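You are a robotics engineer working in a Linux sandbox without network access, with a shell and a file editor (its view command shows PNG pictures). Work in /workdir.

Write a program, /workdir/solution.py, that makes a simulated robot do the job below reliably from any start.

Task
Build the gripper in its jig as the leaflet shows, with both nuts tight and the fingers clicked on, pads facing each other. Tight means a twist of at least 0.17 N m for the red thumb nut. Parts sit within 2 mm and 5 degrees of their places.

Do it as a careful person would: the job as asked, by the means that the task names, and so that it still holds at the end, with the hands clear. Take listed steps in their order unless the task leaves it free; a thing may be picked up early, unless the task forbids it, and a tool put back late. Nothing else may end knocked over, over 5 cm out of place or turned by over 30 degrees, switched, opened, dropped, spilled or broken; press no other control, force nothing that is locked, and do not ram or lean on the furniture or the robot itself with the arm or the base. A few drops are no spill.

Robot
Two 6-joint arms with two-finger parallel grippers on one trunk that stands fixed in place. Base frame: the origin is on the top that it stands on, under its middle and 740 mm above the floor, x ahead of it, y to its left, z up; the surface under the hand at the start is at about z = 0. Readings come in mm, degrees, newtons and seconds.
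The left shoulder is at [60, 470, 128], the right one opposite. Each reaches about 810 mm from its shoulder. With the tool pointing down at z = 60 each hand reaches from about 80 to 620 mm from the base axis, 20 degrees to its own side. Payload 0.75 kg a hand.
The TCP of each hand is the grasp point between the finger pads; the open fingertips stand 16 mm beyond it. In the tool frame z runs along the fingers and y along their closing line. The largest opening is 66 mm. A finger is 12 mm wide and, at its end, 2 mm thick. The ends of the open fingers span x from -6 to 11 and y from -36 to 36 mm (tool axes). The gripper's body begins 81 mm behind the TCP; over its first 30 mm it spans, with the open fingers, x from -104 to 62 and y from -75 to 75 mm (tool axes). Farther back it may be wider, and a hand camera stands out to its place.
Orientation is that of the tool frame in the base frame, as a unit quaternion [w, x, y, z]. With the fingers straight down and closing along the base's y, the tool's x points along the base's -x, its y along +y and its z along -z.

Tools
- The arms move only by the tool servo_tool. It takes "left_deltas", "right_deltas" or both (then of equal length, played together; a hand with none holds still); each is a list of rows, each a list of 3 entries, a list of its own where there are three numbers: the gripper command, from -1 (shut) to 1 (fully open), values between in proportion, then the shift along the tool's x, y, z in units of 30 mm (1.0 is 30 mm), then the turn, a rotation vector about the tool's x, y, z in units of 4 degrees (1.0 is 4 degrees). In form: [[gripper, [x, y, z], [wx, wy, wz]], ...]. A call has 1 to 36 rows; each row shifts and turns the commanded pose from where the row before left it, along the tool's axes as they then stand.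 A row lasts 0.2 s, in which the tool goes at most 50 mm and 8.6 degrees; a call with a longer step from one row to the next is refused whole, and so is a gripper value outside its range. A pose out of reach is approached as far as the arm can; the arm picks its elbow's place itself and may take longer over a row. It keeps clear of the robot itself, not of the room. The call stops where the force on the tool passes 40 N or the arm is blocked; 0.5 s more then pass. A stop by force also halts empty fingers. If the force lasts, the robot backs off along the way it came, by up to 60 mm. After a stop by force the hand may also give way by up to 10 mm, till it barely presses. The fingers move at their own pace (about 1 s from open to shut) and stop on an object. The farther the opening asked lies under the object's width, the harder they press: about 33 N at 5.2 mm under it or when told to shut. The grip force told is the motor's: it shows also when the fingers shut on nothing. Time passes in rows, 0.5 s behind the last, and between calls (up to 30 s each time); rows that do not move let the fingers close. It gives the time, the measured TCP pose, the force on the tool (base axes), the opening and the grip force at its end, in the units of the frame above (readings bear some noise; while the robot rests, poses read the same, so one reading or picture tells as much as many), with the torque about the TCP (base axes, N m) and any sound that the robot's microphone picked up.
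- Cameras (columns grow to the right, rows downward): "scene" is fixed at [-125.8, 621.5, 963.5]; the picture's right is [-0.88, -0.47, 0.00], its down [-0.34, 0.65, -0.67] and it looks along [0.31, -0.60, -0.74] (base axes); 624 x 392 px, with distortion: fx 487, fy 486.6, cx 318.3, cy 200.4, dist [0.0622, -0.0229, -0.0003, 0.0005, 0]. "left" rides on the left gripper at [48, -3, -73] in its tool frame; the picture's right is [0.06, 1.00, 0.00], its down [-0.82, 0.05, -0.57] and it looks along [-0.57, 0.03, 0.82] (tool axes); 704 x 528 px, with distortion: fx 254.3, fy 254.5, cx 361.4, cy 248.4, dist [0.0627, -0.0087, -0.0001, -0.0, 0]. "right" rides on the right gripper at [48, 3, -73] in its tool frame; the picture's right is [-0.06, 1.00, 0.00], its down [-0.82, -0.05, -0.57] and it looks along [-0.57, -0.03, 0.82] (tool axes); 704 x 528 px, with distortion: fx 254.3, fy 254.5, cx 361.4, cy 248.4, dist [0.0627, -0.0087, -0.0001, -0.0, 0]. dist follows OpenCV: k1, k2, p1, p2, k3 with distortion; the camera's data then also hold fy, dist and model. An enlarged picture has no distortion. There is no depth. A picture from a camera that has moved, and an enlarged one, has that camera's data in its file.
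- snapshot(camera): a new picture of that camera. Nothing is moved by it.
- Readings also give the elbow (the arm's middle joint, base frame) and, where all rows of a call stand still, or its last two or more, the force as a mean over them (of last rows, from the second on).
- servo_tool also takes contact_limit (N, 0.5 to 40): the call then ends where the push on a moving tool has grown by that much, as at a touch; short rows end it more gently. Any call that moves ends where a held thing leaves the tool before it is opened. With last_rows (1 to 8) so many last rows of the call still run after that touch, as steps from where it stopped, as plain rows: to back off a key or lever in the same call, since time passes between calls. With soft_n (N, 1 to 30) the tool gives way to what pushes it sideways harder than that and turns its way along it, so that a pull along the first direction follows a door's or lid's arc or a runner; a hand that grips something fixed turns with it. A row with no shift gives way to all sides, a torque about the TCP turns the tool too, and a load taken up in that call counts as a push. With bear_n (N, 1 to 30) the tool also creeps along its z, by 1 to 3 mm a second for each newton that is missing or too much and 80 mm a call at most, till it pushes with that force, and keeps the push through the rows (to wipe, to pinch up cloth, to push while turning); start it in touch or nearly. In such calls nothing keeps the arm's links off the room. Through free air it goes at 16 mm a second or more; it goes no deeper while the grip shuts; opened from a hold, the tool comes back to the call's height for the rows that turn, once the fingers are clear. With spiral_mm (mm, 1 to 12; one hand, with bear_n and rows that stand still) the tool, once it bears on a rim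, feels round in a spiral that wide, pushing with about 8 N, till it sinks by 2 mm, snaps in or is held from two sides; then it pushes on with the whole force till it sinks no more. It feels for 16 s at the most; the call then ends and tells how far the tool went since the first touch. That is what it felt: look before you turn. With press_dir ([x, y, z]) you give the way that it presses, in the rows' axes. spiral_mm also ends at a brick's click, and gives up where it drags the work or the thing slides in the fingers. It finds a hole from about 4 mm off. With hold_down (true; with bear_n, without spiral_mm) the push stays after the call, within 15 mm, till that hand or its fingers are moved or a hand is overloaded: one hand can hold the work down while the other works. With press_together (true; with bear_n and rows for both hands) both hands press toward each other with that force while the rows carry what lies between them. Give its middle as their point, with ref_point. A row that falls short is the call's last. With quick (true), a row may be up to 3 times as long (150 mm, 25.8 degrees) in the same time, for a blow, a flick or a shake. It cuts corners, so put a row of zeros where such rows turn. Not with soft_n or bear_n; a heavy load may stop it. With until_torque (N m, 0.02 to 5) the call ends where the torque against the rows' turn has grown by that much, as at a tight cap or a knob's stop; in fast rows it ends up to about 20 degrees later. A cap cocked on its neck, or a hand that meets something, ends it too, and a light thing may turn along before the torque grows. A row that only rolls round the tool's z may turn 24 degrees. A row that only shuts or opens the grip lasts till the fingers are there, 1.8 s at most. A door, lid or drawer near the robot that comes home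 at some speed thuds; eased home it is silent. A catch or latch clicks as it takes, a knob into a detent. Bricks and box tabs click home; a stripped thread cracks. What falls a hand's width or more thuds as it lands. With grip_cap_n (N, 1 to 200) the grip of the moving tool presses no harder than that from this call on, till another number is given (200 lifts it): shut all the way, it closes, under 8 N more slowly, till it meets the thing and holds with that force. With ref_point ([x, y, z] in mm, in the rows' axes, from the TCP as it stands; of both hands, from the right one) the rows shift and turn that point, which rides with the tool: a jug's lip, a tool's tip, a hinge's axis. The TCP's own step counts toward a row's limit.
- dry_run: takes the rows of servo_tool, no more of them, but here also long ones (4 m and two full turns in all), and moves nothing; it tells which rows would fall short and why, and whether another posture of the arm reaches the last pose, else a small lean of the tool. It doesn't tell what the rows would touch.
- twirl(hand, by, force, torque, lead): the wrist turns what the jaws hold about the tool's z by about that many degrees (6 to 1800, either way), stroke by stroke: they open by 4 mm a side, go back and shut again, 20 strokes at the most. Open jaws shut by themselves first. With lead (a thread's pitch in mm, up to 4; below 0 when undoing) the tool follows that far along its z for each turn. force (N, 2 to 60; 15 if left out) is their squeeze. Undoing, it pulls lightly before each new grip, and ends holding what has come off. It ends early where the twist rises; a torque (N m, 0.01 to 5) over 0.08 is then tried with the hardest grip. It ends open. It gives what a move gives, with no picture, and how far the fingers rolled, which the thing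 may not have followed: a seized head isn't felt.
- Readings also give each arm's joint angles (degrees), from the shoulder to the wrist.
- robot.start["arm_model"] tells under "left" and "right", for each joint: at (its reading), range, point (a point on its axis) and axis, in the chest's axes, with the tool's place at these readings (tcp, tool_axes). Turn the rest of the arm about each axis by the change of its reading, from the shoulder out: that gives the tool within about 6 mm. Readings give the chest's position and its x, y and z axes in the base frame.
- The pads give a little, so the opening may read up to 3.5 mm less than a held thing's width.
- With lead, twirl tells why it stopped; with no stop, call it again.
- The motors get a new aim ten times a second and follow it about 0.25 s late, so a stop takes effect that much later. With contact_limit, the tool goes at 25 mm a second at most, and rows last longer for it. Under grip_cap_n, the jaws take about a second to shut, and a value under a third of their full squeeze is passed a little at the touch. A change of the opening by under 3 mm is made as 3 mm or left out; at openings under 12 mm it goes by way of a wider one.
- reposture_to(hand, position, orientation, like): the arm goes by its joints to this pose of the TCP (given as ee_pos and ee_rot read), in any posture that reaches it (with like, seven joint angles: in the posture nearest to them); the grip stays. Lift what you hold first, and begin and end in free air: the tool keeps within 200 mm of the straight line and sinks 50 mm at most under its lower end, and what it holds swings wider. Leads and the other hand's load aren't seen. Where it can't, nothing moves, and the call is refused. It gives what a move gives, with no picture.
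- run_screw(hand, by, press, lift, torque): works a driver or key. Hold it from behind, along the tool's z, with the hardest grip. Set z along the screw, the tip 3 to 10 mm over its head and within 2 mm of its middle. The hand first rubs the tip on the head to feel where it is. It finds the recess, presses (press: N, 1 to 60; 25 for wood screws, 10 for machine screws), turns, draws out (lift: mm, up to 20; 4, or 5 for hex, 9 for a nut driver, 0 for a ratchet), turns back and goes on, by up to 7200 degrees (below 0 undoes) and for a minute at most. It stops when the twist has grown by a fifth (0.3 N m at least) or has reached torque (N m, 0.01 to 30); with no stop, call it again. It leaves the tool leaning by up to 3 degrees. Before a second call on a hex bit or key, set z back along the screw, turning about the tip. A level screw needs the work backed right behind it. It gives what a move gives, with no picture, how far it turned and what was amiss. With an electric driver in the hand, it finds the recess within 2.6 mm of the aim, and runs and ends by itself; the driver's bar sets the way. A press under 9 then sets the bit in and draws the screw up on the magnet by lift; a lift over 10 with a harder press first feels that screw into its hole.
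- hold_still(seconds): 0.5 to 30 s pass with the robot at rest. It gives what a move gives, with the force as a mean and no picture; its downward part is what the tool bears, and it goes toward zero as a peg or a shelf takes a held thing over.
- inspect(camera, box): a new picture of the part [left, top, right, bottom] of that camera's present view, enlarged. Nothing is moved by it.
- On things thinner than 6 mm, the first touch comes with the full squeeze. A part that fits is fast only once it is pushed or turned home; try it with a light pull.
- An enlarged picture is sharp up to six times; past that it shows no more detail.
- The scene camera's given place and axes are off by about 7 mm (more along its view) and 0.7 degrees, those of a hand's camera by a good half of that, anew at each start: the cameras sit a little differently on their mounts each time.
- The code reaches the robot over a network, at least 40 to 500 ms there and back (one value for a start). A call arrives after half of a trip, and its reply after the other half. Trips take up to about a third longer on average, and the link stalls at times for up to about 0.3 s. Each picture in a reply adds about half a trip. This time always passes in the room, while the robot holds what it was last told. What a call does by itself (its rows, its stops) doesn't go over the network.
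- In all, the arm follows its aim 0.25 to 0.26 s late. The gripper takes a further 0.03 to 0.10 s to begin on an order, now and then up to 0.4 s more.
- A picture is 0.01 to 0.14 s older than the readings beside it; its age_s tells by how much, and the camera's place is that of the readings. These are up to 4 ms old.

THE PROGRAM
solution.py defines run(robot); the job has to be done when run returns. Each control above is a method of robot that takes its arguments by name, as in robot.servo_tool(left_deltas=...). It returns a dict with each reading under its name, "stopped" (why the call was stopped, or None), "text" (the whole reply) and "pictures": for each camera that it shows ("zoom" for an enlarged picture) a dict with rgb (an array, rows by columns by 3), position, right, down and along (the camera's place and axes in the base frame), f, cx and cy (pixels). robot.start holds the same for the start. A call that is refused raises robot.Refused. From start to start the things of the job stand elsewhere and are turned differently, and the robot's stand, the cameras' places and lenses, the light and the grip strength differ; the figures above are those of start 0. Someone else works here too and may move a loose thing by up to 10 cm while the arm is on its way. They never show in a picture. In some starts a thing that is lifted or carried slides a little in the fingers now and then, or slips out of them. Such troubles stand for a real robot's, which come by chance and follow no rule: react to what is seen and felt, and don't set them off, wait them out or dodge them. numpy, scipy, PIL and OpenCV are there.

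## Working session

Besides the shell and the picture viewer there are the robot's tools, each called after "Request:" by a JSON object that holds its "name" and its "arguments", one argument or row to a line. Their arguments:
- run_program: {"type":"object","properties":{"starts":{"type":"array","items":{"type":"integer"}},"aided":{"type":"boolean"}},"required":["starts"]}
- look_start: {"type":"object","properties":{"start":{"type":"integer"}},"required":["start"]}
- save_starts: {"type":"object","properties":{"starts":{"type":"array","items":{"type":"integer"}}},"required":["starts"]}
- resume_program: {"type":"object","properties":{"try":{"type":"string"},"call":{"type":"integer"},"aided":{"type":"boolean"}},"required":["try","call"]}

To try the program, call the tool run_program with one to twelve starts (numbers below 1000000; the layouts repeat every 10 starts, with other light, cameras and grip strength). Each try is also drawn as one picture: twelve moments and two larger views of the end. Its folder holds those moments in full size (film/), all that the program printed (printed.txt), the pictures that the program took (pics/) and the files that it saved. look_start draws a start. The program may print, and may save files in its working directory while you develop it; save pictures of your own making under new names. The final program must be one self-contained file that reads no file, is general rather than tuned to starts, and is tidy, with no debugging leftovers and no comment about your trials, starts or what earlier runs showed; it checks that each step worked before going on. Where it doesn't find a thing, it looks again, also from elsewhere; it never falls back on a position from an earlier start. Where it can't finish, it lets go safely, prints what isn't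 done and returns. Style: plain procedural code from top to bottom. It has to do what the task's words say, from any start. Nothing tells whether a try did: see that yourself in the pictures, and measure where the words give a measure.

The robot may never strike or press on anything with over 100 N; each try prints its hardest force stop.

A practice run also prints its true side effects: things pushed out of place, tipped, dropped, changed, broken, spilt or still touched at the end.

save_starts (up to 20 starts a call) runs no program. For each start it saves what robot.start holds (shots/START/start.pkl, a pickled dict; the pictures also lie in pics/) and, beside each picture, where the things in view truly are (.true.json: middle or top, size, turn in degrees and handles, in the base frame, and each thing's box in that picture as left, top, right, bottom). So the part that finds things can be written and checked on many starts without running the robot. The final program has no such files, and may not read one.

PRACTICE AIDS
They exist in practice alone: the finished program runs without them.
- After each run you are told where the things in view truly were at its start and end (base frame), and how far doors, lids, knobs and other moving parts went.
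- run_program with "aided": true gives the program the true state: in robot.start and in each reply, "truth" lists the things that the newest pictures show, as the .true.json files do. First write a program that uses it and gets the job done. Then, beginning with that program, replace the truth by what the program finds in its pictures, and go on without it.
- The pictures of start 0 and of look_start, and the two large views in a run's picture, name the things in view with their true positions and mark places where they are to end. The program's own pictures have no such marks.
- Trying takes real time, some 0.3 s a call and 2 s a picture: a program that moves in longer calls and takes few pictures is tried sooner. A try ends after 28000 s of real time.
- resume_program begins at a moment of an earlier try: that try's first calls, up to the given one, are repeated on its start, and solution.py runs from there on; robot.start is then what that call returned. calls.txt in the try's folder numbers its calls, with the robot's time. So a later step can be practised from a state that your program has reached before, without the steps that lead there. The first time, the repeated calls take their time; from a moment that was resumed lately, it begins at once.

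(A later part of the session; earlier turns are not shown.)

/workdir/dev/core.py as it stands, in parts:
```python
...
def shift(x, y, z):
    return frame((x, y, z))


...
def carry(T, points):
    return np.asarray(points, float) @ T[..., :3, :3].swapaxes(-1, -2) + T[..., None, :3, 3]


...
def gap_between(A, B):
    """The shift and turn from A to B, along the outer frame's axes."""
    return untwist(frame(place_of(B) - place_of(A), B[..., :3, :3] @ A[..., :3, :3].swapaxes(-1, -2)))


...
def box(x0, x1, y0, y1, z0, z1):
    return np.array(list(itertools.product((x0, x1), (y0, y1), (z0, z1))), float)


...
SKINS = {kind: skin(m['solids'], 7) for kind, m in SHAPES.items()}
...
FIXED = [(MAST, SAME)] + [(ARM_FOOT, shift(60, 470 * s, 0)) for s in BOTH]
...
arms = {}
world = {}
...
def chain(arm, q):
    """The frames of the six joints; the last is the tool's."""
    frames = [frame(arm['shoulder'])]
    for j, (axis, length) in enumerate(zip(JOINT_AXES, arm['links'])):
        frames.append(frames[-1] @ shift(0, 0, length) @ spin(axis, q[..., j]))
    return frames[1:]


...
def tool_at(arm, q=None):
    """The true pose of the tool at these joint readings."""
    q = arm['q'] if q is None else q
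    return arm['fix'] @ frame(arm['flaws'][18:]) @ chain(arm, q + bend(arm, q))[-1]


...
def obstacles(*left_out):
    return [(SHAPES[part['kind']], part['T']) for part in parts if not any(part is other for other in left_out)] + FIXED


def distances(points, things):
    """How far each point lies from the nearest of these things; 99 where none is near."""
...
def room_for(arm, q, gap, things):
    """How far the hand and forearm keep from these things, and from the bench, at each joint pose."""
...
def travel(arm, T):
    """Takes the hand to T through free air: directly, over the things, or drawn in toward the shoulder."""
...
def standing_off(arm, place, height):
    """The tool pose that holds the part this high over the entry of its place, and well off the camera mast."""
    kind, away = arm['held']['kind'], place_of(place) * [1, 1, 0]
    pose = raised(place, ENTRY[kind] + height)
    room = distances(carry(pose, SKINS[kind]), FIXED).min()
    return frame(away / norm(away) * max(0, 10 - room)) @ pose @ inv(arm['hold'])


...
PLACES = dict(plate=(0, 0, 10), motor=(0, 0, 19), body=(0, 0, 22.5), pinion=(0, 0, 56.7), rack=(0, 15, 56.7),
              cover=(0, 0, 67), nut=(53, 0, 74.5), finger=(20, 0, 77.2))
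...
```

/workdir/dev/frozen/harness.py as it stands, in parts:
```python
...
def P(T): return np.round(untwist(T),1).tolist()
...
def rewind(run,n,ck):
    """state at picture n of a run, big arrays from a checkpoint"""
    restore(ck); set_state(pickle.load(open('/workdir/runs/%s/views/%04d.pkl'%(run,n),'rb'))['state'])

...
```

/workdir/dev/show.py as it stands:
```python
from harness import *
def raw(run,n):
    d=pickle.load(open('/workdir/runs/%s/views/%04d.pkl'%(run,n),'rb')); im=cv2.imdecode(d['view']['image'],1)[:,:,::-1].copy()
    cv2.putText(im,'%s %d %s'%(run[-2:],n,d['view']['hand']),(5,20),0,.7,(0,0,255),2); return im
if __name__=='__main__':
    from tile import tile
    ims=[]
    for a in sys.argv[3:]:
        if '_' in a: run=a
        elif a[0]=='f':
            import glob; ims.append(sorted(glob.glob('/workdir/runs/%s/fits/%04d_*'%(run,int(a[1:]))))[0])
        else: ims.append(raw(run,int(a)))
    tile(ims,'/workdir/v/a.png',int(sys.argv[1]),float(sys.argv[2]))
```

```bash
cd /workdir/runs; grep -v "dry:\|stops so far" 038_start72/out.txt | awk '$1>=144 && $1<=232' | cut -c1-200; echo; grep -v "dry:\|stops so far\|settle\|recover" 038_start61/out.txt | awk '$1>=73 && $1<=360' | cut -c1-190
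```

```text
144 371s  misfit -> motor q 0.93 off [0.1, -0.1, -0.6, -0.2, 0.2, 0.4] est-truth [ 0.6  1.6 -1.1] yaw -180.0 tilt 0 
144 371s CHECKPOINT motor0 144
147 391s  plan -> body left grip [35.2, 0.0, 32.2, -176.1, -0.0, 37.4] w 48.0 c 2.7 lean 24/24 last True to [75.3, 1.6, 22.5, 0.0, 0.0, 90.0] cpu 6
147 391s  pick 
150 402s   measure -> q 0.93 d [-0.1, 0.2, -0.3, -0.1, 0.1, 0.1] est-truth [ 0.8  1.9 -0.7] yaw -70.0 tilt 0 
155 415s   measure -> q 0.18 d [0.4, -0.3, -0.3, 0.1, 0.1, 0.1] est-truth [-48.7  77.6  -1. ] yaw -70.0 tilt 0 
155 415s   pick TROUBLE the body has shifted
155 415s  PRINT Trying again: the body has shifted
155 415s  recover 
158 429s  recover 
159 429s  plan -> body left grip [-35.2, 0.0, 32.2, 0.0, 156.0, 0.0] w 48.0 c 2.7 lean 24/24 last True to [75.3, 1.6, 22.5, 0.0, 0.0, -90.0] cpu 5
159 429s  pick 
163 445s   measure -> q 0.22 d [11.7, -2.8, -0.1, -0.1, 0.0, -0.3] est-truth [-37.5  75.1  -0.8] yaw -70.0 tilt 0 
163 445s   pick TROUBLE the body is not where it was
163 445s  PRINT Trying again: the body is not where it was
163 445s  recover 
165 455s  recover 
170 479s   confirm ('body', [46.0, 216.0, 24.0], 0.68)
171 479s   confirm -> None 
172 479s  seek -> body [47.0, 216.0, 22.0] 0.89 lean 0 est-truth [ 0.1  1.5 -0.2] yaw -70.0 tilt 0 cpu 19
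175 521s  plan -> body right grip [-35.2, 0.0, 32.2, 0.0, 156.0, 0.0] w 48.0 c 2.7 lean 24/24 last True to [75.3, 1.6, 22.5, 0.0, 0.0, 90.0] cpu 6
175 521s  pick 
178 532s   measure -> q 0.92 d [0.2, -0.7, 0.9, 0.2, 0.1, -0.1] est-truth [0.4 0.7 0.6] yaw -70.0 tilt 0 
183 552s   measure -> q 0.91 d [0.2, 0.2, 0.1, -0.0, -0.0, -0.0] est-truth [0.6 0.8 0.7] yaw -70.0 tilt 0 
190 578s   settle 7 [1.23, -0.89, -2.63, -0.96, -0.58, -0.01]
194 587s   see_hold -> 1.04 q 0.90 d [-0.7, -0.0, -0.0, 0.1, -0.1, 0.2] gap 47.9 est-truth [ 0.9  1.  -0.1] yaw -70.0 tilt 1 
194 587s  insert 
196 594s   insert TROUBLE the arm was stopped: stopped in row 3 (right hand): the force on the tool passed its limit at 40 N (the readings are from after the stop); the commanded pose is now the measu
196 594s  PRINT Trying again: the arm was stopped: stopped in row 3 (right hand): the force on the tool passed its limit at 40 N (the readings are from after the stop); the commanded pose is now the m
196 594s  recover 
196 594s  recover 
201 607s   set_down 
204 611s    see_hold -> 10.99 q 0.89 d [0.7, 3.3, 4.4, 4.8, -1.5, 0.3] gap 47.9 est-truth [ 0.3  1.7 -0.4] yaw -90.0 tilt 4 
207 624s    settle 2 [0.17, 1.13, 6.24, -0.06, 0.17, -0.04]
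208 626s    press: short by [-0.1, 0.9, 3.0] F [0.0, -4.0, 2.0] rel [203.19, 19.17, 0.86, 0.09, 0.31, -0.06]
212 635s  plan -> body right grip [35.2, 0.0, 32.2, -176.1, -0.0, 37.4] w 48.0 c 2.7 lean 24/24 last True to [75.3, 1.6, 22.5, 0.0, 0.0, -90.0] cpu 6
212 635s  pick 
216 660s   measure -> q 0.91 d [0.4, 0.2, 0.0, 0.1, 0.1, -0.3] est-truth [0.4 1.1 0.3] yaw -90.0 tilt 0 
221 674s   measure -> q 0.91 d [-0.2, 0.1, 0.1, 0.1, 0.0, 0.0] est-truth [0.2 1.2 0.3] yaw -90.0 tilt 0 
225 687s   settle 4 [0.49, 0.08, -0.54, -0.21, -0.34, 0.04]
229 696s   see_hold -> 0.73 q 0.89 d [-0.3, 0.4, 0.1, -0.0, -0.0, -0.2] gap 47.9 est-truth [0.6 1.5 0.2] yaw -90.0 tilt 1 
229 696s  insert 

73 137s   confirm -> 0.87 
73 137s  seek -> pinion [80.0, 44.0, 9.0] 0.87 lean 0 est-truth [ 0.1  1.3 -0.8] yaw 143.0 tilt 0 
73 137s  seek -> nut [175.0, 88.0, 7.0] 0.86 lean 0 est-truth [-0.2  1.5 -0. ] yaw 144.0 tilt 0 
73 137s  seek -> nut [271.0, 141.0, 7.0] 0.93 lean 0 est-truth [ 0.4  1.7 -0. ] yaw -46.0 tilt 0 
73 137s  seek -> rack [76.0, -46.0, 16.0] 0.77 lean 0 est-truth [-1.4  1.8 -0. ] yaw -20.0 tilt 0 cpu 6
73 137s  seek -> rack [55.0, 265.0, 16.0] 0.78 lean 0 est-truth [0.8 2.4 0. ] yaw 134.0 tilt 0 cpu 7
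73 137s CHECKPOINT survey 73
85 171s  plan -> none cpu 131
85 171s hemmed_in -> rack True cpu 131
86 171s plan -> rack right grip [21.4, 1.5, 12.8, 176.1, 0.0, 37.4] w 7.0 c 1.3 lean 24/24 last False to [492.2, -372.6, 0.0, 0.0, 0.0, 90.0] 
86 171s pick 
89 194s  measure -> q 0.94 d [0.6, 0.3, 0.6, 0.0, 0.1, -0.5] est-truth [-0.7  2.   0.6] yaw -20.0 tilt 0 
94 201s  measure -> q 0.94 d [-0.1, 0.1, -0.0, -0.1, 0.1, -0.0] est-truth [-0.8  2.2  0.6] yaw -20.0 tilt 0 
101 211s  see_hold -> 1.21 q 0.91 d [-0.3, 0.1, -0.7, 0.1, -0.7, 0.3] gap 6.0 est-truth [ 0.2  1.8 -0.3] yaw -20.0 tilt 1 
101 211s set_down 
108 224s  see_hold -> 0.91 q 0.88 d [0.0, -0.3, -0.7, -0.4, -0.1, -0.1] gap 6.0 est-truth [-1.3 -1.  -2.5] yaw -91.0 tilt 1 
111 229s  press: short by [0.3, 0.6, 1.1] F [1.0, 0.0, 3.0] rel [-321.71, -318.48, -1.36, 0.3, -0.49, 0.13]
114 234s  plan -> plate left grip [0.0, 0.0, 4.5, 180.0, 0.0, 0.0] w 48.0 c 1.0 lean 0/0 last True to [174.6, -48.5, 10.0, 0.0, 0.0, 89.8] cpu 3
114 234s  pick 
120 252s   measure -> q 0.93 d [0.5, -0.4, -0.1, 0.1, -0.5, -0.1] est-truth [-0.3  1.6 -0.2] yaw 151.0 tilt 0 
125 259s   measure -> q 0.84 d [-0.1, -0.1, -0.0, 0.0, 0.0, 0.0] est-truth [-0.4  1.5 -0.2] yaw 151.0 tilt 0 
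131 269s   see_hold -> 0.82 q 0.81 d [-0.4, -0.5, 0.1, -0.2, 0.1, 0.1] gap 47.8 est-truth [-0.8  1.9  0.3] yaw 151.0 tilt 0 
131 269s  insert 
133 272s      ! servo_tool stopped in row 7 (left hand): the held thing left the tool; the commanded pose is now the measured one ['heard: thud']
133 272s   insert TROUBLE the arm was stopped: stopped in row 7 (left hand): the held thing left the tool; the commanded pose is now the measured one
133 272s  PRINT Trying again: the arm was stopped: stopped in row 7 (left hand): the held thing left the tool; the commanded pose is now the measured one
141 288s   confirm ('plate', [35.0, 130.0, 36.0], 0.36)
142 288s   confirm -> None 
146 299s  seek -> none cpu 14
149 305s   find_askew -> 0.48 lean 66 est-truth [ 1.3 -7.8 38.2] yaw 151.0 tilt 110; 0.43 lean 66 est-truth [-3.3  3.7 55.7] yaw 151.0 tilt 110 cpu 42
152 338s   find_askew -> 0.44 lean 73 est-truth [-6.6 -5.2 33.9] yaw 151.0 tilt 110; 0.45 lean 73 est-truth [-4.5 -6.2 34.5] yaw 151.0 tilt 110 cpu 42
155 373s   find_askew -> 0.49 lean 67 est-truth [ -6.  -12.4  27.8] yaw 151.0 tilt 110; 0.48 lean 122 est-truth [-25.3  77.9  49.6] yaw 151.0 tilt 110 cpu 41
158 409s   find_askew -> 0.54 lean 84 est-truth [-6.8 -6.  25.9] yaw 151.0 tilt 110; 0.49 lean 87 est-truth [-11.3  -2.6  48.2] yaw 151.0 tilt 110 cpu 51
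158 409s  seek_askew -> none cpu 180
176 478s  seek -> plate [21.0, 115.0, 15.0] 0.85 lean 110 est-truth [ 0.1  2.9 -0.4] yaw 151.0 tilt 110 cpu 25
177 478s  plan -> plate left grip [-53.0, -5.7, 51.9, 55.8, 55.8, -76.9] w 5.8 c 13.3 lean 2/2 last False to [422.8, 318.3, 26.8, 0.8, -146.9, -103.3] 
177 478s  pick 
177 478s   pick TROUBLE no clear way for the hand
177 478s  PRINT Trying again: no clear way for the hand
180 491s  plan -> plate left grip [-53.0, -5.2, 53.0, 46.7, 46.7, -80.9] w 5.8 c 13.3 lean 10/10 last False to [514.4, 403.6, 26.8, 107.0, -28.0, -19.7] 
180 491s  pick 
183 496s   measure -> q 0.82 d [0.1, -0.6, -0.4, 0.4, -0.5, 0.1] est-truth [ 0.3  2.3 -1.1] yaw 151.0 tilt 110 
188 504s   measure -> q 0.91 d [-0.1, -0.3, 0.1, 0.1, -0.2, 0.0] est-truth [ 0.3  2.  -1.1] yaw 151.0 tilt 110 
196 516s    see_hold TROUBLE the plate is not seen in the hand
196 516s   pick TROUBLE the plate is not seen in the hand
196 516s  PRINT Trying again: the plate is not seen in the hand
204 539s   set_down 
207 541s    see_hold -> 37.20 q 0.66 d [-1.0, -1.5, -1.1, -1.0, 2.5, -2.8] gap 5.2 est-truth [ 0.4  3.8 18.3] yaw -31.0 tilt 82 cpu 7
210 554s    set_down TROUBLE the arm was stopped: stopped in row 3 (left hand): the force on the tool passed its limit at 46 N (the readings are from after the stop); the commanded pose is n
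210 554s   PRINT While freeing the hand: the arm was stopped: stopped in row 3 (left hand): the force on the tool passed its limit at 46 N (the readings are from after the stop); the command
215 563s   set_down 
218 565s    see_hold -> 53.23 q 0.43 d [0.2, 0.3, 0.3, 0.6, -0.8, 0.2] gap 5.2 est-truth [1.  0.6 1.7] yaw -100.0 tilt 68 cpu 5
224 582s    press: short by [0.7, -0.6, 1.6] F [-1.0, 2.0, 4.0] rel [268.62, 25.53, 25.65, 110.1, 0.12, 1.52]
227 587s  plan -> plate left grip [53.0, 5.2, 47.0, -90.7, -90.7, -52.4] w 5.8 c 13.3 lean 50/60 last True to [174.6, -48.5, 10.0, 0.0, 0.0, 89.8] 
227 587s  pick 
233 600s   measure -> q 0.77 d [3.3, 6.2, -0.1, 0.1, -0.5, -8.8] est-truth [ 0.8  1.3 -0.2] yaw -98.0 tilt 110 
238 609s   measure -> q 0.86 d [-0.3, 0.2, 0.2, 0.1, 0.2, -0.1] est-truth [ 0.5  1.5 -0.1] yaw -98.0 tilt 110 
244 618s    see_hold TROUBLE the plate is not seen in the hand
244 618s   pick TROUBLE the plate is not seen in the hand
244 618s  PRINT Trying again: the plate is not seen in the hand
248 634s   set_down 
251 636s     see_hold TROUBLE the plate is not seen in the hand
254 650s    press: short by [2.3, -0.6, 2.8] F [-1.0, 4.0, 10.0] rel [243.54, 8.98, 27.49, -55.55, 114.23, -79.8]
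257 654s  plan -> plate left grip [-53.0, -5.2, 47.0, 90.7, -90.7, 52.4] w 5.8 c 13.3 lean 49/60 last True to [174.6, -48.5, 10.0, -0.0, -0.0, -90.2] 
257 654s  pick 
261 659s   measure -> q 0.85 d [2.0, 0.1, -0.1, -0.5, -0.2, 0.5] est-truth [0.5 1.1 0.1] yaw -38.0 tilt 110 
266 666s   measure -> q 0.89 d [0.2, -0.1, -0.2, -0.0, 0.1, 0.1] est-truth [ 0.6  1.  -0.1] yaw -38.0 tilt 110 
271 673s    see_hold TROUBLE the plate is not seen in the hand
271 673s   pick TROUBLE the plate is not seen in the hand
271 673s  PRINT Trying again: the plate is not seen in the hand
275 687s   set_down 
278 688s     see_hold TROUBLE the plate is not seen in the hand
283 705s    press: short by [3.5, -0.7, 2.0] F [0.0, 6.0, 9.0] rel [250.78, 23.45, 23.03, 88.08, 23.37, 24.85]
286 709s  plan -> plate left grip [53.0, 4.5, 46.0, -98.9, 98.9, 44.0] w 5.8 c 12.8 lean 42/48 last True to [174.6, -48.5, 10.0, 0.0, 0.0, 89.8] 
286 709s  pick 
290 719s   measure -> q 0.80 d [2.6, 0.3, -0.1, 0.1, -0.5, -0.2] est-truth [0.6 1.4 0.2] yaw -60.0 tilt 90 
295 727s   measure -> q 0.81 d [-0.1, -0.0, -0.1, 0.0, 0.1, -0.0] est-truth [0.5 1.4 0.1] yaw -60.0 tilt 90 
301 737s    see_hold TROUBLE the plate is not seen in the hand
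301 737s   pick TROUBLE the plate is not seen in the hand
301 737s  PRINT Trying again: the plate is not seen in the hand
307 758s   set_down 
310 760s     see_hold TROUBLE the plate is not seen in the hand
314 778s    press: short by [3.6, -3.6, 7.8] F [4.0, 4.0, 12.0] rel [264.93, -10.88, 4.43, -0.69, 2.07, 179.67]
317 782s  plan -> plate left grip [0.0, 0.0, 4.5, 0.0, 180.0, 0.0] w 48.0 c 1.0 lean 0/0 last True to [174.6, -48.5, 10.0, -0.0, -0.0, -90.2] 
317 782s  pick 
321 790s   measure -> q 0.21 d [5.3, -2.6, 0.1, -0.0, 0.1, 5.5] est-truth [-15.7 105.4   0.1] yaw 102.0 tilt 0 
321 790s   pick TROUBLE the plate is not where it was
321 790s  PRINT Trying again: the plate is not where it was
326 798s  seek -> plate [201.0, 113.0, 36.0] 0.89 lean 0 est-truth [0.3 0.9 0.2] yaw 102.0 tilt 0 cpu 5
326 798s  plan -> plate left grip [18.0, 0.0, 4.5, 180.0, 0.0, 0.0] w 48.0 c 2.1 lean 0/0 last True to [174.6, -48.5, 10.0, 0.0, 0.0, 89.8] cpu 7
326 798s  pick 
329 812s   measure -> q 0.87 d [0.1, 0.1, 0.2, 0.1, -0.0, 0.0] est-truth [0.4 0.9 0.4] yaw 102.0 tilt 0 
334 819s   measure -> q 0.85 d [-0.1, -0.0, 0.2, -0.0, 0.0, 0.0] est-truth [0.3 0.9 0.6] yaw 102.0 tilt 0 
345 837s   see_hold -> 0.62 q 0.81 d [0.4, -0.2, 0.1, -0.1, -0.1, -0.1] gap 47.8 est-truth [0.1 1.7 0.8] yaw 102.0 tilt 0 
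345 837s  insert 
348 840s   see_hold -> 0.24 q 0.83 d [-0.0, 0.2, 0.1, 0.1, 0.0, 0.0] gap 47.8 est-truth [-0.5  1.3 -0.3] yaw 90.0 tilt 1 
349 840s   anchor -> q 0.80 fix [-0.0, 0.1, 0.3, -0.1, 0.1, 0.0] 
352 845s   see_hold -> 0.06 q 0.83 d [0.0, 0.0, 0.0, 0.0, -0.0, -0.0] gap 47.8 est-truth [-0.7  1.7  1. ] yaw 90.0 tilt 1 
353 847s   press: short by [0.1, -0.5, 0.3] F [-0.0, -1.0, 3.0] rel [0.36, -0.24, 10.94, 0.34, -0.51, -0.09]
358 853s  anchor -> q 0.83 fix [-0.1, -0.1, 0.0, 0.0, -0.0, -0.0] 
359 853s  misfit -> plate q 0.89 off [0.2, -0.2, 0.4, -0.1, -0.2, -0.1] est-truth [-0.3  1.6  0.4] yaw 90.0 tilt 0 
359 853s CHECKPOINT plate0 359
359 853s  plan -> motor right grip [0.0, 0.0, 21.0, 180.0, 0.0, 0.0] w 35.0 c 0.7 lean 0/0 last True to [174.6, -48.5, 19.0, -0.0, -0.0, -90.2] cpu 5
359 853s  pick 
```

```bash
cd /workdir/dev; grep -h -A12 "seek_askew -> plate" ../runs/03[5-8]*/out.txt | grep "plan ->" | cut -c1-150; cat > t42.py <<'EOF'
from harness import *
class R:
    def dry_run(s,**k): return dict(text='every row is in reach')
core.robot=R(); core.make_way=lambda a:None
r='038_start72'; rewind(r,194,'/workdir/runs/%s/ck_survey.pkl'%r)
arm=arms['right']; part=arm['held']; print(arm['q'],P(part['T']))
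def drive(a,goals,pressing=False):
    print('drive',len(goals))
    path=np.vstack([a['q'],goals]); T=tool_at(a,path)@a['hold']
    for q,t in zip(path,T):
        pts=carry(t,SKINS['body']); print('  ',P(t)[:3],'part-mast %.0f part-other %.0f hand %.0f'%(distances(pts,FIXED).min(),distances(pts,obstacles(part)[:-3]).min(),room_for(a,q[None],a['gap'],obstacles(part))[0][0]),
          'fore %.0f'%(distances(carry(chain(a,q)[3],[(0,0,-s) for s in range(0,400,10)]),FIXED[:1]).min()))
    a['q']=goals[-1]
core.drive=drive
travel(arm,standing_off(arm,world['jig']@shift(*PLACES['body']) if (part['place']@inv(world['jig']))[0,0]>0 else part['place'],20))
EOF
OPENBLAS_NUM_THREADS=1 python t42.py; python show.py 3 .6 038_start72 183 194 204
```

```text
110 266s  plan -> plate right grip [-0.0, 0.0, 7.0, 0.0, 180.0, 0.0] w 48.0 c 1.5 lean 0/0 last True to [176.4, -49.4, 10.0, 0.0, 0.0, 89.7] cpu 5
169 382s  plan -> plate right grip [-0.0, 0.0, 7.0, 0.0, 180.0, 0.0] w 48.0 c 1.5 lean 3/0 last True to [174.5, -48.7, 10.0, 0.0, 0.0, 89.8] cpu 5
202 471s  plan -> plate right grip [-0.0, 0.0, 7.0, 180.0, 0.0, 0.0] w 48.0 c 1.6 lean 5/0 last True to [174.5, -48.7, 10.0, -0.0, -0.0, -90.2] cpu 6
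122 269s  plan -> plate right grip [-0.0, 0.0, 7.0, 0.0, 180.0, 0.0] w 48.0 c 1.5 lean 3/0 last True to [172.6, -52.0, 10.0, 0.0, 0.0, 89.9] cpu 6
125 286s  plan -> plate left grip [53.0, 1.2, 44.1, -121.0, -121.0, -12.7] w 5.8 c 12.3 lean 12/12 last True to [78.7, 0.5, 10.0, 0.0, 0.0, 90.5] cpu 
110 276s  plan -> plate left grip [53.0, 1.2, 44.1, -121.0, -121.0, -12.7] w 5.8 c 12.3 lean 13/12 last True to [74.1, -1.0, 10.0, 0.0, 0.0, 89.8] cpu
212 517s  plan -> plate left grip [53.0, 1.2, 44.1, -121.0, -121.0, -12.7] w 5.8 c 12.3 lean 10/12 last True to [72.3, -0.2, 10.0, 0.0, 0.0, 90.2] cpu
154 326s  plan -> plate right grip [-0.0, 0.0, 7.0, 0.0, 180.0, 0.0] w 48.0 c 1.5 lean 3/0 last True to [174.9, -49.7, 10.0, 0.0, 0.0, 90.6] cpu 8
153 516s  plan -> plate right grip [-53.0, 2.4, 44.5, -114.0, -114.0, -24.2] w 5.8 c 12.4 lean 30/24 last True to [76.2, 2.6, 10.0, 0.0, 0.0, 90.0] 
[ 87.3   65.37  19.59   8.23  75.23 -24.44] [49.8, 214.8, 52.6, -0.5, 0.5, 110.0]
drive 8
   [49.8, 214.8, 52.6] part-mast 99 part-other 43 hand 58 fore 99
   [53.9, 200.8, 67.8] part-mast 99 part-other 99 hand 52 fore 99
   [57.8, 182.6, 81.0] part-mast 99 part-other 99 hand 50 fore 99
   [61.4, 160.4, 91.8] part-mast 55 part-other 38 hand 49 fore 99
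   [64.8, 134.5, 100.0] part-mast 39 part-other 23 hand 34 fore 99
   [67.9, 105.2, 105.3] part-mast 28 part-other 24 hand 22 fore 99
   [70.7, 73.1, 107.6] part-mast 22 part-other 26 hand 21 fore 99
   [73.2, 38.4, 106.5] part-mast 22 part-other 24 hand 24 fore 99
   [75.3, 1.6, 102.0] part-mast 21 part-other 20 hand 24 fore 99
```

View /workdir/v/a.png

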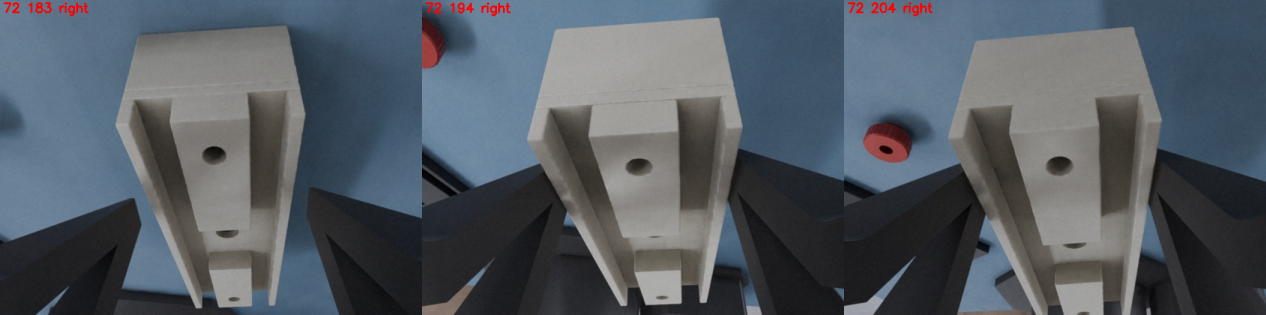

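```bash
cd /workdir/runs; for r in 034* 035* 038*; do echo "$r $(grep -m1 'plan -> plate' $r/out.txt | cut -d'>' -f2 | cut -c1-110) | $(awk '/plan -> plate/{f=1} f&&/see_hold ->/{printf "%s ",$5} /CHECKPOINT plate0/{exit}' $r/out.txt | cut -c1-60)"; done; cat ../dev/t31.py ../dev/rehearse.py
```

```text
034_start20  plate left grip [0.0, 0.0, 4.5, 0.0, 180.0, 0.0] w 48.0 c 1.0 lean 0/0 last True to [177.3, -49.3, 10.0, -0.0 | 0.52 0.36 0.08 
034_start21  plate left grip [0.0, 0.0, 4.5, 180.0, 0.0, 0.0] w 48.0 c 1.0 lean 0/0 last True to [175.1, -49.3, 10.0, 0.0, | 0.42 0.44 3.26 0.05 
034_start22  plate right grip [-53.0, 1.2, 44.1, -121.0, -121.0, -12.7] w 5.8 c 12.3 lean 12/12 last True to [75.9, 1.8, 1 | 3.01 0.60 0.10 
034_start23  plate right grip [-53.0, 1.2, 44.1, -121.0, -121.0, -12.7] w 5.8 c 12.3 lean 12/12 last True to [73.1, -0.8,  | 1.36 11.70 61.26 
034_start24  plate left grip [0.0, 0.0, 4.5, 180.0, 0.0, 0.0] w 48.0 c 1.0 lean 0/0 last True to [173.0, -51.9, 10.0, 0.0, | 0.56 0.35 0.05 1.88 
034_start25  plate right grip [53.0, 1.2, 44.1, -121.0, -121.0, -12.7] w 5.8 c 12.3 lean 12/12 last True to [78.2, 0.5, 10 | 4.28 2.02 0.28 
034_start26  plate right grip [-53.0, 1.2, 44.1, -121.0, -121.0, -12.7] w 5.8 c 12.3 lean 12/12 last True to [76.7, 2.0, 1 | 2.29 
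034_start27  plate right grip [-53.0, 1.2, 44.1, -121.0, -121.0, -12.7] w 5.8 c 12.3 lean 12/12 last True to [74.3, -0.6,  | 0.89 0.88 0.18 
034_start28  plate left grip [53.0, 1.2, 44.1, -121.0, -121.0, -12.7] w 5.8 c 12.3 lean 12/12 last True to [72.9, -0.9, 10 | 0.88 0.40 0.16 
034_start29  plate left grip [0.0, 0.0, 4.5, 180.0, 0.0, 0.0] w 48.0 c 1.0 lean 0/0 last True to [174.9, -49.8, 10.0, 0.0, | 0.64 0.21 0.13 
035_start31  plate left grip [0.0, 0.0, 4.5, 180.0, 0.0, 0.0] w 48.0 c 1.0 lean 0/0 last True to [175.0, -48.4, 10.0, 0.0, | 3.86 0.67 0.05 
035_start33  plate right grip [-53.0, 1.2, 44.1, -121.0, -121.0, -12.7] w 5.8 c 12.3 lean 12/12 last True to [72.9, -0.2,  | 1.82 0.47 0.15 
035_start34  plate left grip [0.0, 0.0, 4.5, 180.0, 0.0, 0.0] w 48.0 c 1.0 lean 0/0 last True to [172.5, -52.4, 10.0, 0.0, | 0.25 
035_start36  plate right grip [-53.0, 1.2, 44.1, -121.0, -121.0, -12.7] w 5.8 c 12.3 lean 12/12 last True to [76.9, 1.9, 1 | 1.51 0.90 0.19 
038_start60  plate left grip [0.0, 0.0, 4.5, 180.0, 0.0, 0.0] w 48.0 c 1.0 lean 0/0 last True to [176.6, -49.6, 10.0, 0.0, | 0.86 0.29 0.40 0.06 0.78 
038_start61  plate left grip [0.0, 0.0, 4.5, 180.0, 0.0, 0.0] w 48.0 c 1.0 lean 0/0 last True to [174.6, -48.5, 10.0, 0.0, | 0.82 37.20 53.23 0.62 0.24 0.06 
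038_start62  plate right grip [-53.0, 1.2, 44.1, -121.0, -121.0, -12.7] w 5.8 c 12.3 lean 12/12 last True to [76.8, 1.9, 1 | 1.91 0.77 0.25 
038_start63  plate right grip [-53.0, 1.2, 44.1, -121.0, -121.0, -12.7] w 5.8 c 12.3 lean 12/12 last True to [73.8, -1.1,  | 2.00 0.53 0.13 
038_start64  | 
038_start65  plate right grip [53.0, 1.2, 44.1, -121.0, -121.0, -12.7] w 5.8 c 12.3 lean 12/12 last True to [79.2, -0.0, 1 | 1.45 0.41 0.14 
038_start66  plate right grip [-53.0, 1.2, 44.1, -121.0, -121.0, -12.7] w 5.8 c 12.3 lean 12/12 last True to [76.2, 2.6, 1 | 2.21 30.31 45.69 19.02 52.78 16.77 28.19 16.73 20.13 
038_start67  plate left grip [53.0, 2.4, 44.5, -114.0, -114.0, -24.2] w 5.8 c 12.4 lean 24/24 last True to [73.7, -0.5, 10 | 2.89 0.39 0.22 
038_start68  plate left grip [53.0, 1.2, 44.1, -121.0, -121.0, -12.7] w 5.8 c 12.3 lean 12/12 last True to [72.8, -1.2, 10 | 1.27 0.25 0.44 
038_start69  plate left grip [0.0, 0.0, 4.5, 180.0, 0.0, 0.0] w 48.0 c 1.0 lean 0/0 last True to [175.0, -50.0, 10.0, 0.0, | 0.52 0.33 0.04 0.67 
038_start72  plate right grip [-53.0, 1.2, 44.1, -121.0, -121.0, -12.7] w 5.8 c 12.3 lean 12/12 last True to [75.3, 1.6, 1 | 1.85 0.48 0.17 
038_start78  plate left grip [53.0, 1.2, 44.1, -121.0, -121.0, -12.7] w 5.8 c 12.3 lean 12/12 last True to [73.6, -0.0, 10 | 0.81 0.48 0.08 
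"""offline: can each rest of each kind be brought to its place?"""
from rehearse import *
import rehearse as RH
def settle_rest(kind,T):
    c=SHAPES[kind]['corners']-weight_middle(kind); d=-T[2,:3].copy()
    for _ in range(3000):
        p=c[(c@d).argmax()]; g=p-(p@d)*d; d=d-.004*g/max(norm(g),1e-9); d/=norm(d)
    return frame(place_of(T)*[1,1,0])@resting(kind,frame(R=Rotation.align_vectors([0,0,-1],d)[0].as_matrix()@np.eye(3)))
def forget2(part):
    mid=middle(part); R=settle_rest(part['kind'],part['T']); part['T']=frame((*mid[:2],0))@resting(part['kind'],frame(R=R[:3,:3])); LOG.append('falls to %.0f'%lean_of(part['T']))
core.forget=forget2; core.find_missing=lambda:None
run=sys.argv[1]; rng=np.random.default_rng(int(sys.argv[2]))
for kind in sys.argv[3:] or list(KINDS)[1:]:
    for r in rests_of(kind)[1:]:
        if kind=='cover' and r[2,2]<-.5: continue
        restore('/workdir/runs/%s/ck_survey.pkl'%run); i=STEPS.index((kind,0))
        for k,e in STEPS[:i]:
            p=[p for p in loose_parts() if p['kind']==k][0]; p.update(T=world['jig']@spin('z',180*e)@shift(*PLACES[k]),fitted=True,end=e); p['place']=p['T']
        p=[p for p in loose_parts() if p['kind']==kind][0]
        for q in loose_parts():
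            if q is not p and q['kind']==kind: forget(q)
        p['T']=frame((*middle(p)[:2],0))@spin('z',rng.uniform(0,360))@r
        LOG.clear(); t=time.time()
        try: core.fit_part(kind,0)
        except Trouble as e: LOG.append('FAIL %s'%e)
        print(kind,'%.0f'%lean_of(r),'; '.join(LOG)[:420],'%.0fs'%(time.time()-t),flush=True)
"""offline: plans the whole job on the surveyed layouts"""
from harness import *
core.robot_allows=lambda arm,path:room_for(arm,path,66,FIXED[:1])[0].min()>-99
def lean(T): return np.degrees(np.arccos(-T[2,2].clip(-1,1)))
LOG=[]
def fake(part,leg):
    arm,grip,part['T'],target,last=leg
    r=[min(x.min() for x in room_for(arm,joints_for(arm,raised(T@grip['tool'],np.arange(0,60,6.))),opening(grip['width']),obstacles(part))[:1]) for T in (part['T'],target)]
    LOG.append('%s%s %s w%.0f x%.0f c%.0f lean%.0f/%.0f room%.0f/%.0f'%(part['kind'],'' if last else '>',arm['hand'][0],grip['width'],(grip['tool']@shift(PAD,0,TIP))[0,3],grip['cost'],lean(part['T']@grip['tool']),lean(target@grip['tool']),*r))
    part['T']=target; part['fitted']=bool(last)
core.carry_out=fake
def att(step,*a): step(*a)
core.attempt=att
def rehearse(steps=STEPS):
    LOG.clear()
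    try:
        core.make_room(); LOG.append('|')
        for k,e in steps: core.fit_part(k,e)
    except Trouble as e: LOG.append('FAIL %s'%e)
    return '; '.join(LOG)
if __name__=='__main__':
    for run in sys.argv[1:]:
        t=time.time(); restore('/workdir/runs/%s/ck_survey.pkl'%run); print(run,P(world['jig'])[:2],rehearse(),'%.0fs'%(time.time()-t),flush=True)
```

```bash
cd /workdir/dev; grep -v "dry:" ../runs/038_start66/out.txt | awk '$1>=92 && $1<=110' | cut -c1-400; grep -v "dry:" ../runs/034_start23/out.txt | awk '$1>=85 && $1<=104' | cut -c1-200; python show.py 3 .7 038_start66 f92 f99 f109 f161 f167 f174
```

```text
92 229s   see_hold -> 2.21 q 0.93 d [0.2, 0.8, -1.0, 0.9, -0.1, 0.0] gap 5.0 est-truth [0.3 2.4 0.8] yaw 87.0 tilt 1 
92 229s  insert 
99 251s   see_hold -> 30.31 q 0.60 d [-0.4, -0.5, -0.2, -0.4, 1.0, -1.1] gap 5.2 est-truth [0.7 2.5 0.6] yaw -80.0 tilt 10 cpu 7
100 251s   anchor -> q 0.91 fix [-0.0, 0.0, 0.1, -0.0, 0.1, 0.0] 
108 288s   settle 7 [3.35, 1.51, 5.06, -0.18, -0.01, -0.22]
109 288s   see_hold -> 45.69 q 0.58 d [-0.5, 0.4, -0.3, 1.2, 0.9, 0.5] gap 5.0 est-truth [-1.9  3.2 -3.6] yaw -106.0 tilt 45 cpu 8
110 306s      ! servo_tool stopped in row 6 (right hand): the held thing left the tool; the commanded pose is now the measured one ["right hand out of reach, approached as far as the arm can: row 5 (row 5: the arm would meet the robot's body; short by 3.0 mm and 5.0 degrees)"]
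110 306s   insert TROUBLE the arm was stopped: stopped in row 6 (right hand): the held thing left the tool; the commanded pose is now the measured one
110 306s  PRINT Trying again: the arm was stopped: stopped in row 6 (right hand): the held thing left the tool; the commanded pose is now the measured one
110 306s  recover 
110 306s  recover 
87 201s   see_hold -> 1.36 q 0.92 d [0.7, 0.3, -0.4, 0.5, -0.4, -0.1] gap 5.2 est-truth [-5.8 -0.7 -0.1] yaw -129.0 tilt 1 
87 201s  insert 
93 213s   see_hold -> 11.70 q 0.53 d [-0.0, 0.4, -1.1, -0.3, 0.6, -0.9] gap 5.2 est-truth [-1.8 -0.5  0.5] yaw 89.0 tilt 11 
94 213s   anchor -> q 0.73 fix [-0.1, -0.2, 0.3, 0.1, 0.1, -0.1] 
102 230s   settle 7 [0.45, 1.47, 4.89, -0.0, 0.59, 0.21]
103 230s   see_hold -> 61.26 q 0.63 d [0.1, 0.2, -0.3, -0.1, -0.4, 0.7] gap 5.9 est-truth [12.8 -0.  -2.1] yaw 78.0 tilt 35 cpu 9
104 241s      ! servo_tool stopped in row 4 (right hand): the held thing left the tool; the commanded pose is now the measured one []
104 241s   insert TROUBLE the arm was stopped: stopped in row 4 (right hand): the held thing left the tool; the commanded pose is now the measured one
104 241s  PRINT Trying again: the arm was stopped: stopped in row 4 (right hand): the held thing left the tool; the commanded pose is now the measured one
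104 241s  recover 
104 241s  recover 
```

View /workdir/v/a.png

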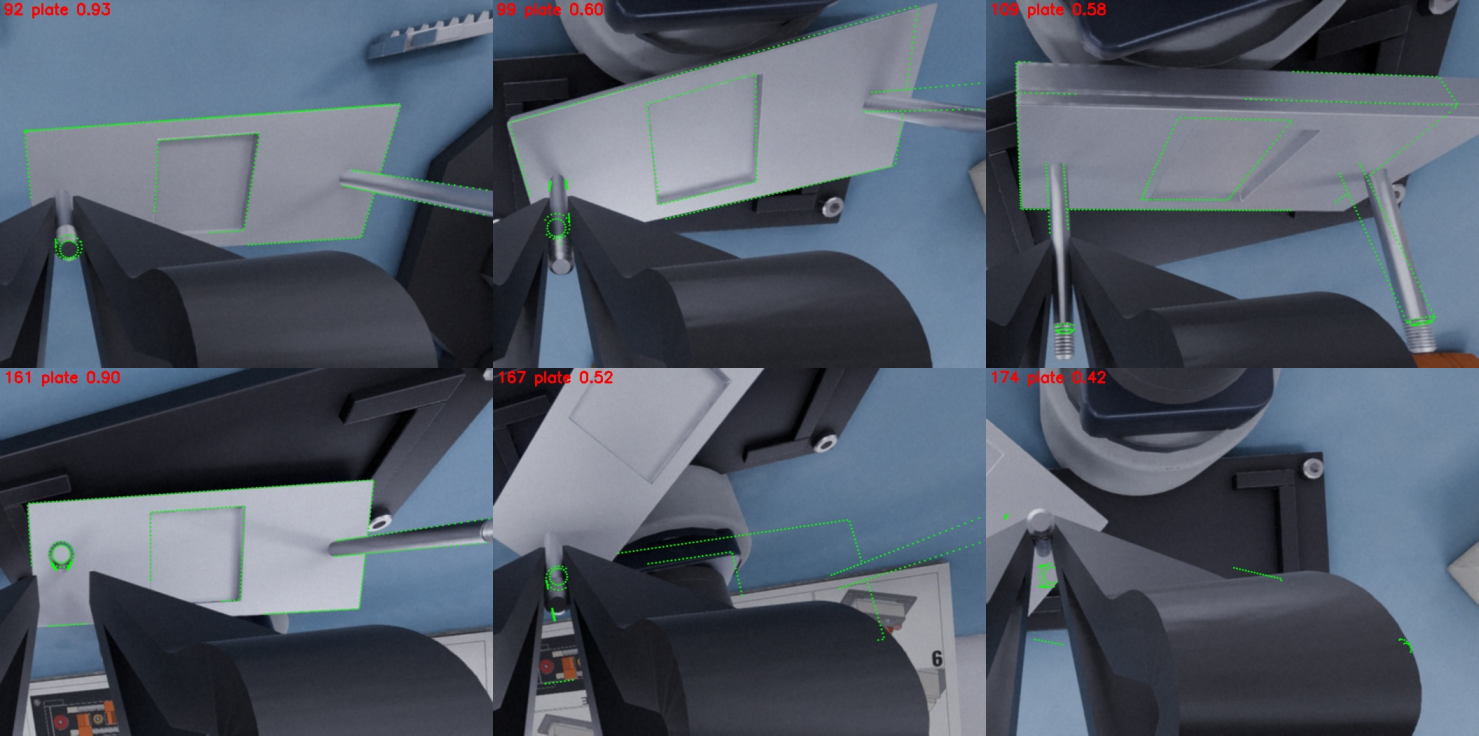

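```bash
cd /workdir/dev; cat > t43.py <<'EOF'
from harness import *
class R:
    def dry_run(s,**k): return dict(text='every row is in reach')
core.robot=R(); core.make_way=lambda a:None
def drive(a,goals,pressing=False):
    print('drive',len(goals))
    path=np.vstack([a['q'],goals]); T=tool_at(a,path)@a['hold']
    for q,t in zip(path,T):
        pts=carry(t,SKINS['plate']); print('  ',P(t),'part-mast %.0f part-other %.0f hand %.0f'%(distances(pts,FIXED).min(),distances(pts,obstacles(a['held'])[:-3]).min(),room_for(a,q[None],a['gap'],obstacles(a['held']))[0][0]))
    a['q']=goals[-1]
core.drive=drive
for r,n,n2 in (('038_start66',92,100),('034_start23',87,94)):
    rewind(r,n,'/workdir/runs/%s/ck_survey.pkl'%r)
    arm=arms['right']; part=arm['held']; print(r,P(part['T']))
    place=part['place']
    travel(arm,standing_off(arm,place,20)); T0=tool_at(arm)
    rewind(r,n2,'/workdir/runs/%s/ck_survey.pkl'%r); arm=arms['right']; part=arm['held']
    print('tool off by',gap_between(T0,tool_at(arm)).round(1),'part',P(part['T']),'low corners near mast'); c=carry(part['T'],box(-65,65,-24,24,0,0)[::2]); print(c.round(1), distances(carry(part['T'],SKINS['plate']),FIXED).min())
EOF
OPENBLAS_NUM_THREADS=1 python t43.py; python show.py 3 .7 038_start66 $(ls ../runs/038_start66/views | sed -n '10p;12p;14p' | cut -c1-4 | sed 's/^0*//') 100 109 200
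```

```text
038_start66 [118.1, -216.7, 57.8, 0.1, 0.1, -93.2]
drive 1
   [118.1, -216.7, 57.8, 0.1, 0.1, -93.2] part-mast 99 part-other 38 hand 64
   [118.1, -216.7, 77.8, 0.1, 0.1, -93.2] part-mast 99 part-other 99 hand 64
drive 1
   [118.1, -216.7, 77.8, 0.1, 0.1, -93.2] part-mast 99 part-other 99 hand 64
   [116.1, -228.0, 77.8, 0.1, 0.1, -93.2] part-mast 99 part-other 99 hand 64
drive 24
   [116.1, -228.0, 77.8, 0.1, 0.1, -93.2] part-mast 99 part-other 99 hand 64
   [107.2, -227.0, 75.9, 0.3, 1.9, -100.5] part-mast 99 part-other 42 hand 64
   [98.5, -225.0, 74.4, 0.6, 3.6, -107.7] part-mast 99 part-other 99 hand 64
   [90.2, -222.2, 73.2, 0.7, 5.2, -115.0] part-mast 99 part-other 99 hand 64
   [82.3, -218.6, 72.3, 0.9, 6.8, -122.3] part-mast 99 part-other 99 hand 64
   [74.9, -214.2, 71.6, 0.9, 8.4, -129.6] part-mast 99 part-other 99 hand 64
   [68.2, -209.1, 71.3, 1.0, 9.8, -136.9] part-mast 99 part-other 99 hand 64
   [62.2, -203.5, 71.2, 1.0, 11.2, -144.2] part-mast 99 part-other 99 hand 64
   [56.9, -197.3, 71.3, 0.9, 12.5, -151.5] part-mast 99 part-other 99 hand 64
   [52.5, -190.8, 71.6, 0.9, 13.6, -158.9] part-mast 99 part-other 99 hand 64
   [48.9, -184.0, 72.1, 0.8, 14.7, -166.2] part-mast 99 part-other 99 hand 64
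   [46.2, -177.0, 72.7, 0.6, 15.6, -173.6] part-mast 99 part-other 99 hand 64
   [44.4, -170.0, 73.4, -0.4, -16.1, 177.6] part-mast 99 part-other 99 hand 64
   [43.5, -163.1, 74.2, -0.2, -15.3, 170.2] part-mast 99 part-other 99 hand 64
   [43.5, -156.3, 74.9, -0.1, -14.4, 162.8] part-mast 99 part-other 99 hand 64
   [44.3, -149.8, 75.7, 0.1, -13.4, 155.5] part-mast 99 part-other 99 hand 64
   [45.8, -143.7, 76.4, 0.2, -12.3, 148.2] part-mast 39 part-other 99 hand 64
   [48.1, -138.1, 77.0, 0.3, -11.0, 140.8] part-mast 38 part-other 99 hand 64
   [51.0, -133.1, 77.5, 0.4, -9.7, 133.5] part-mast 37 part-other 99 hand 64
   [54.4, -128.6, 77.9, 0.5, -8.2, 126.3] part-mast 31 part-other 99 hand 64
   [58.2, -124.9, 78.2, 0.4, -6.7, 119.0] part-mast 26 part-other 99 hand 64
   [62.4, -121.9, 78.3, 0.4, -5.1, 111.7] part-mast 24 part-other 99 hand 64
   [66.8, -119.7, 78.3, 0.3, -3.5, 104.5] part-mast 25 part-other 99 hand 64
   [71.3, -118.3, 78.2, 0.2, -1.8, 97.3] part-mast 24 part-other 99 hand 64
   [75.8, -117.7, 77.9, -0.0, -0.0, 90.0] part-mast 22 part-other 99 hand 64
drive 4
   [75.8, -117.7, 77.9, -0.0, -0.0, 90.0] part-mast 22 part-other 99 hand 64
   [79.0, -86.4, 81.8, 0.0, 0.0, 90.0] part-mast 24 part-other 99 hand 64
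   [81.5, -55.8, 83.0, 0.0, 0.0, 90.0] part-mast 26 part-other 99 hand 60
   [83.3, -25.9, 81.7, 0.0, 0.0, 90.0] part-mast 28 part-other 99 hand 55
   [84.4, 2.9, 77.9, 0.0, -0.0, 90.0] part-mast 29 part-other 99 hand 55
drive 2
   [84.4, 2.9, 77.9, 0.0, -0.0, 90.0] part-mast 29 part-other 99 hand 55
   [84.4, 3.5, 56.6, 0.0, 0.0, 90.0] part-mast 15 part-other 42 hand 47
   [84.4, 2.9, 35.6, -0.0, -0.0, 90.0] part-mast 10 part-other 21 hand 41
tool off by [ 2.6 -0.4  3.2  1.1 -0.  -0. ] part [69.7, 2.6, 42.5, 8.9, 5.8, 100.2] low corners near mast
[[104.5 -56.9  35.7]
 [ 57.9 -65.7  43.2]
 [ 81.4  70.9  41.9]
 [ 34.8  62.1  49.3]] 0.6762744335093842
034_start23 [21.0, -285.5, 59.4, 0.5, 0.0, -129.4]
drive 1
   [21.0, -285.5, 59.4, 0.5, 0.0, -129.4] part-mast 34 part-other 41 hand 64
   [21.0, -285.5, 79.4, 0.5, 0.0, -129.4] part-mast 54 part-other 99 hand 64
drive 20
   [21.0, -285.5, 79.4, 0.5, 0.0, -129.4] part-mast 54 part-other 99 hand 64
   [15.9, -277.6, 78.3, 0.7, 1.4, -136.4] part-mast 52 part-other 99 hand 64
   [11.6, -269.0, 77.5, 1.0, 2.7, -143.3] part-mast 65 part-other 99 hand 64
   [8.0, -259.9, 76.8, 1.2, 3.9, -150.3] part-mast 99 part-other 99 hand 64
   [5.4, -250.4, 76.4, 1.4, 5.0, -157.3] part-mast 99 part-other 99 hand 64
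   [3.6, -240.5, 76.2, 1.6, 6.1, -164.3] part-mast 99 part-other 99 hand 64
   [2.7, -230.4, 76.1, 1.8, 7.1, -171.3] part-mast 99 part-other 99 hand 64
   [2.8, -220.2, 76.2, 1.9, 8.0, -178.3] part-mast 99 part-other 99 hand 64
   [3.9, -209.9, 76.3, -1.9, -8.3, 174.2] part-mast 99 part-other 99 hand 64
   [5.9, -199.7, 76.6, -1.8, -8.3, 167.1] part-mast 99 part-other 99 hand 64
   [8.8, -189.7, 77.0, -1.7, -8.1, 160.0] part-mast 99 part-other 99 hand 64
   [12.6, -180.0, 77.4, -1.5, -7.7, 153.0] part-mast 99 part-other 99 hand 64
   [17.3, -170.6, 77.8, -1.4, -7.3, 145.9] part-mast 99 part-other 99 hand 64
   [22.7, -161.7, 78.2, -1.2, -6.7, 138.8] part-mast 99 part-other 99 hand 64
   [28.9, -153.3, 78.6, -1.1, -6.0, 131.7] part-mast 39 part-other 99 hand 64
   [35.6, -145.6, 79.0, -0.9, -5.2, 124.6] part-mast 37 part-other 99 hand 64
   [43.0, -138.5, 79.3, -0.7, -4.3, 117.6] part-mast 36 part-other 99 hand 64
   [50.8, -132.1, 79.5, -0.5, -3.4, 110.5] part-mast 32 part-other 99 hand 64
   [59.0, -126.4, 79.7, -0.3, -2.3, 103.4] part-mast 29 part-other 99 hand 64
   [67.4, -121.5, 79.7, -0.2, -1.2, 96.4] part-mast 26 part-other 99 hand 64
   [76.1, -117.4, 79.7, 0.0, -0.0, 89.3] part-mast 22 part-other 99 hand 64
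drive 4
   [76.1, -117.4, 79.7, 0.0, -0.0, 89.3] part-mast 22 part-other 99 hand 64
   [79.0, -87.3, 83.3, 0.0, 0.0, 89.3] part-mast 25 part-other 99 hand 64
   [81.3, -57.7, 84.5, 0.0, 0.0, 89.3] part-mast 26 part-other 99 hand 60
   [83.0, -28.8, 83.3, 0.0, 0.0, 89.3] part-mast 28 part-other 99 hand 53
   [83.9, -0.9, 79.7, 0.0, -0.0, 89.3] part-mast 28 part-other 99 hand 54
drive 2
   [83.9, -0.9, 79.7, 0.0, -0.0, 89.3] part-mast 28 part-other 99 hand 54
   [83.9, -0.2, 57.5, 0.0, 0.0, 89.3] part-mast 14 part-other 42 hand 45
   [83.9, -0.9, 35.6, 0.0, -0.0, 89.3] part-mast 10 part-other 21 hand 40
tool off by [-5.8  0.6  3.5  1.2 -0.3  0.2] part [69.1, 1.2, 40.0, 9.9, 7.8, 88.2] low corners near mast
[[ 90.8 -64.3  34. ]
 [ 43.8 -63.2  43.4]
 [ 94.4  65.6  36.7]
 [ 47.3  66.7  46.1]] 0.022141577856771733
```

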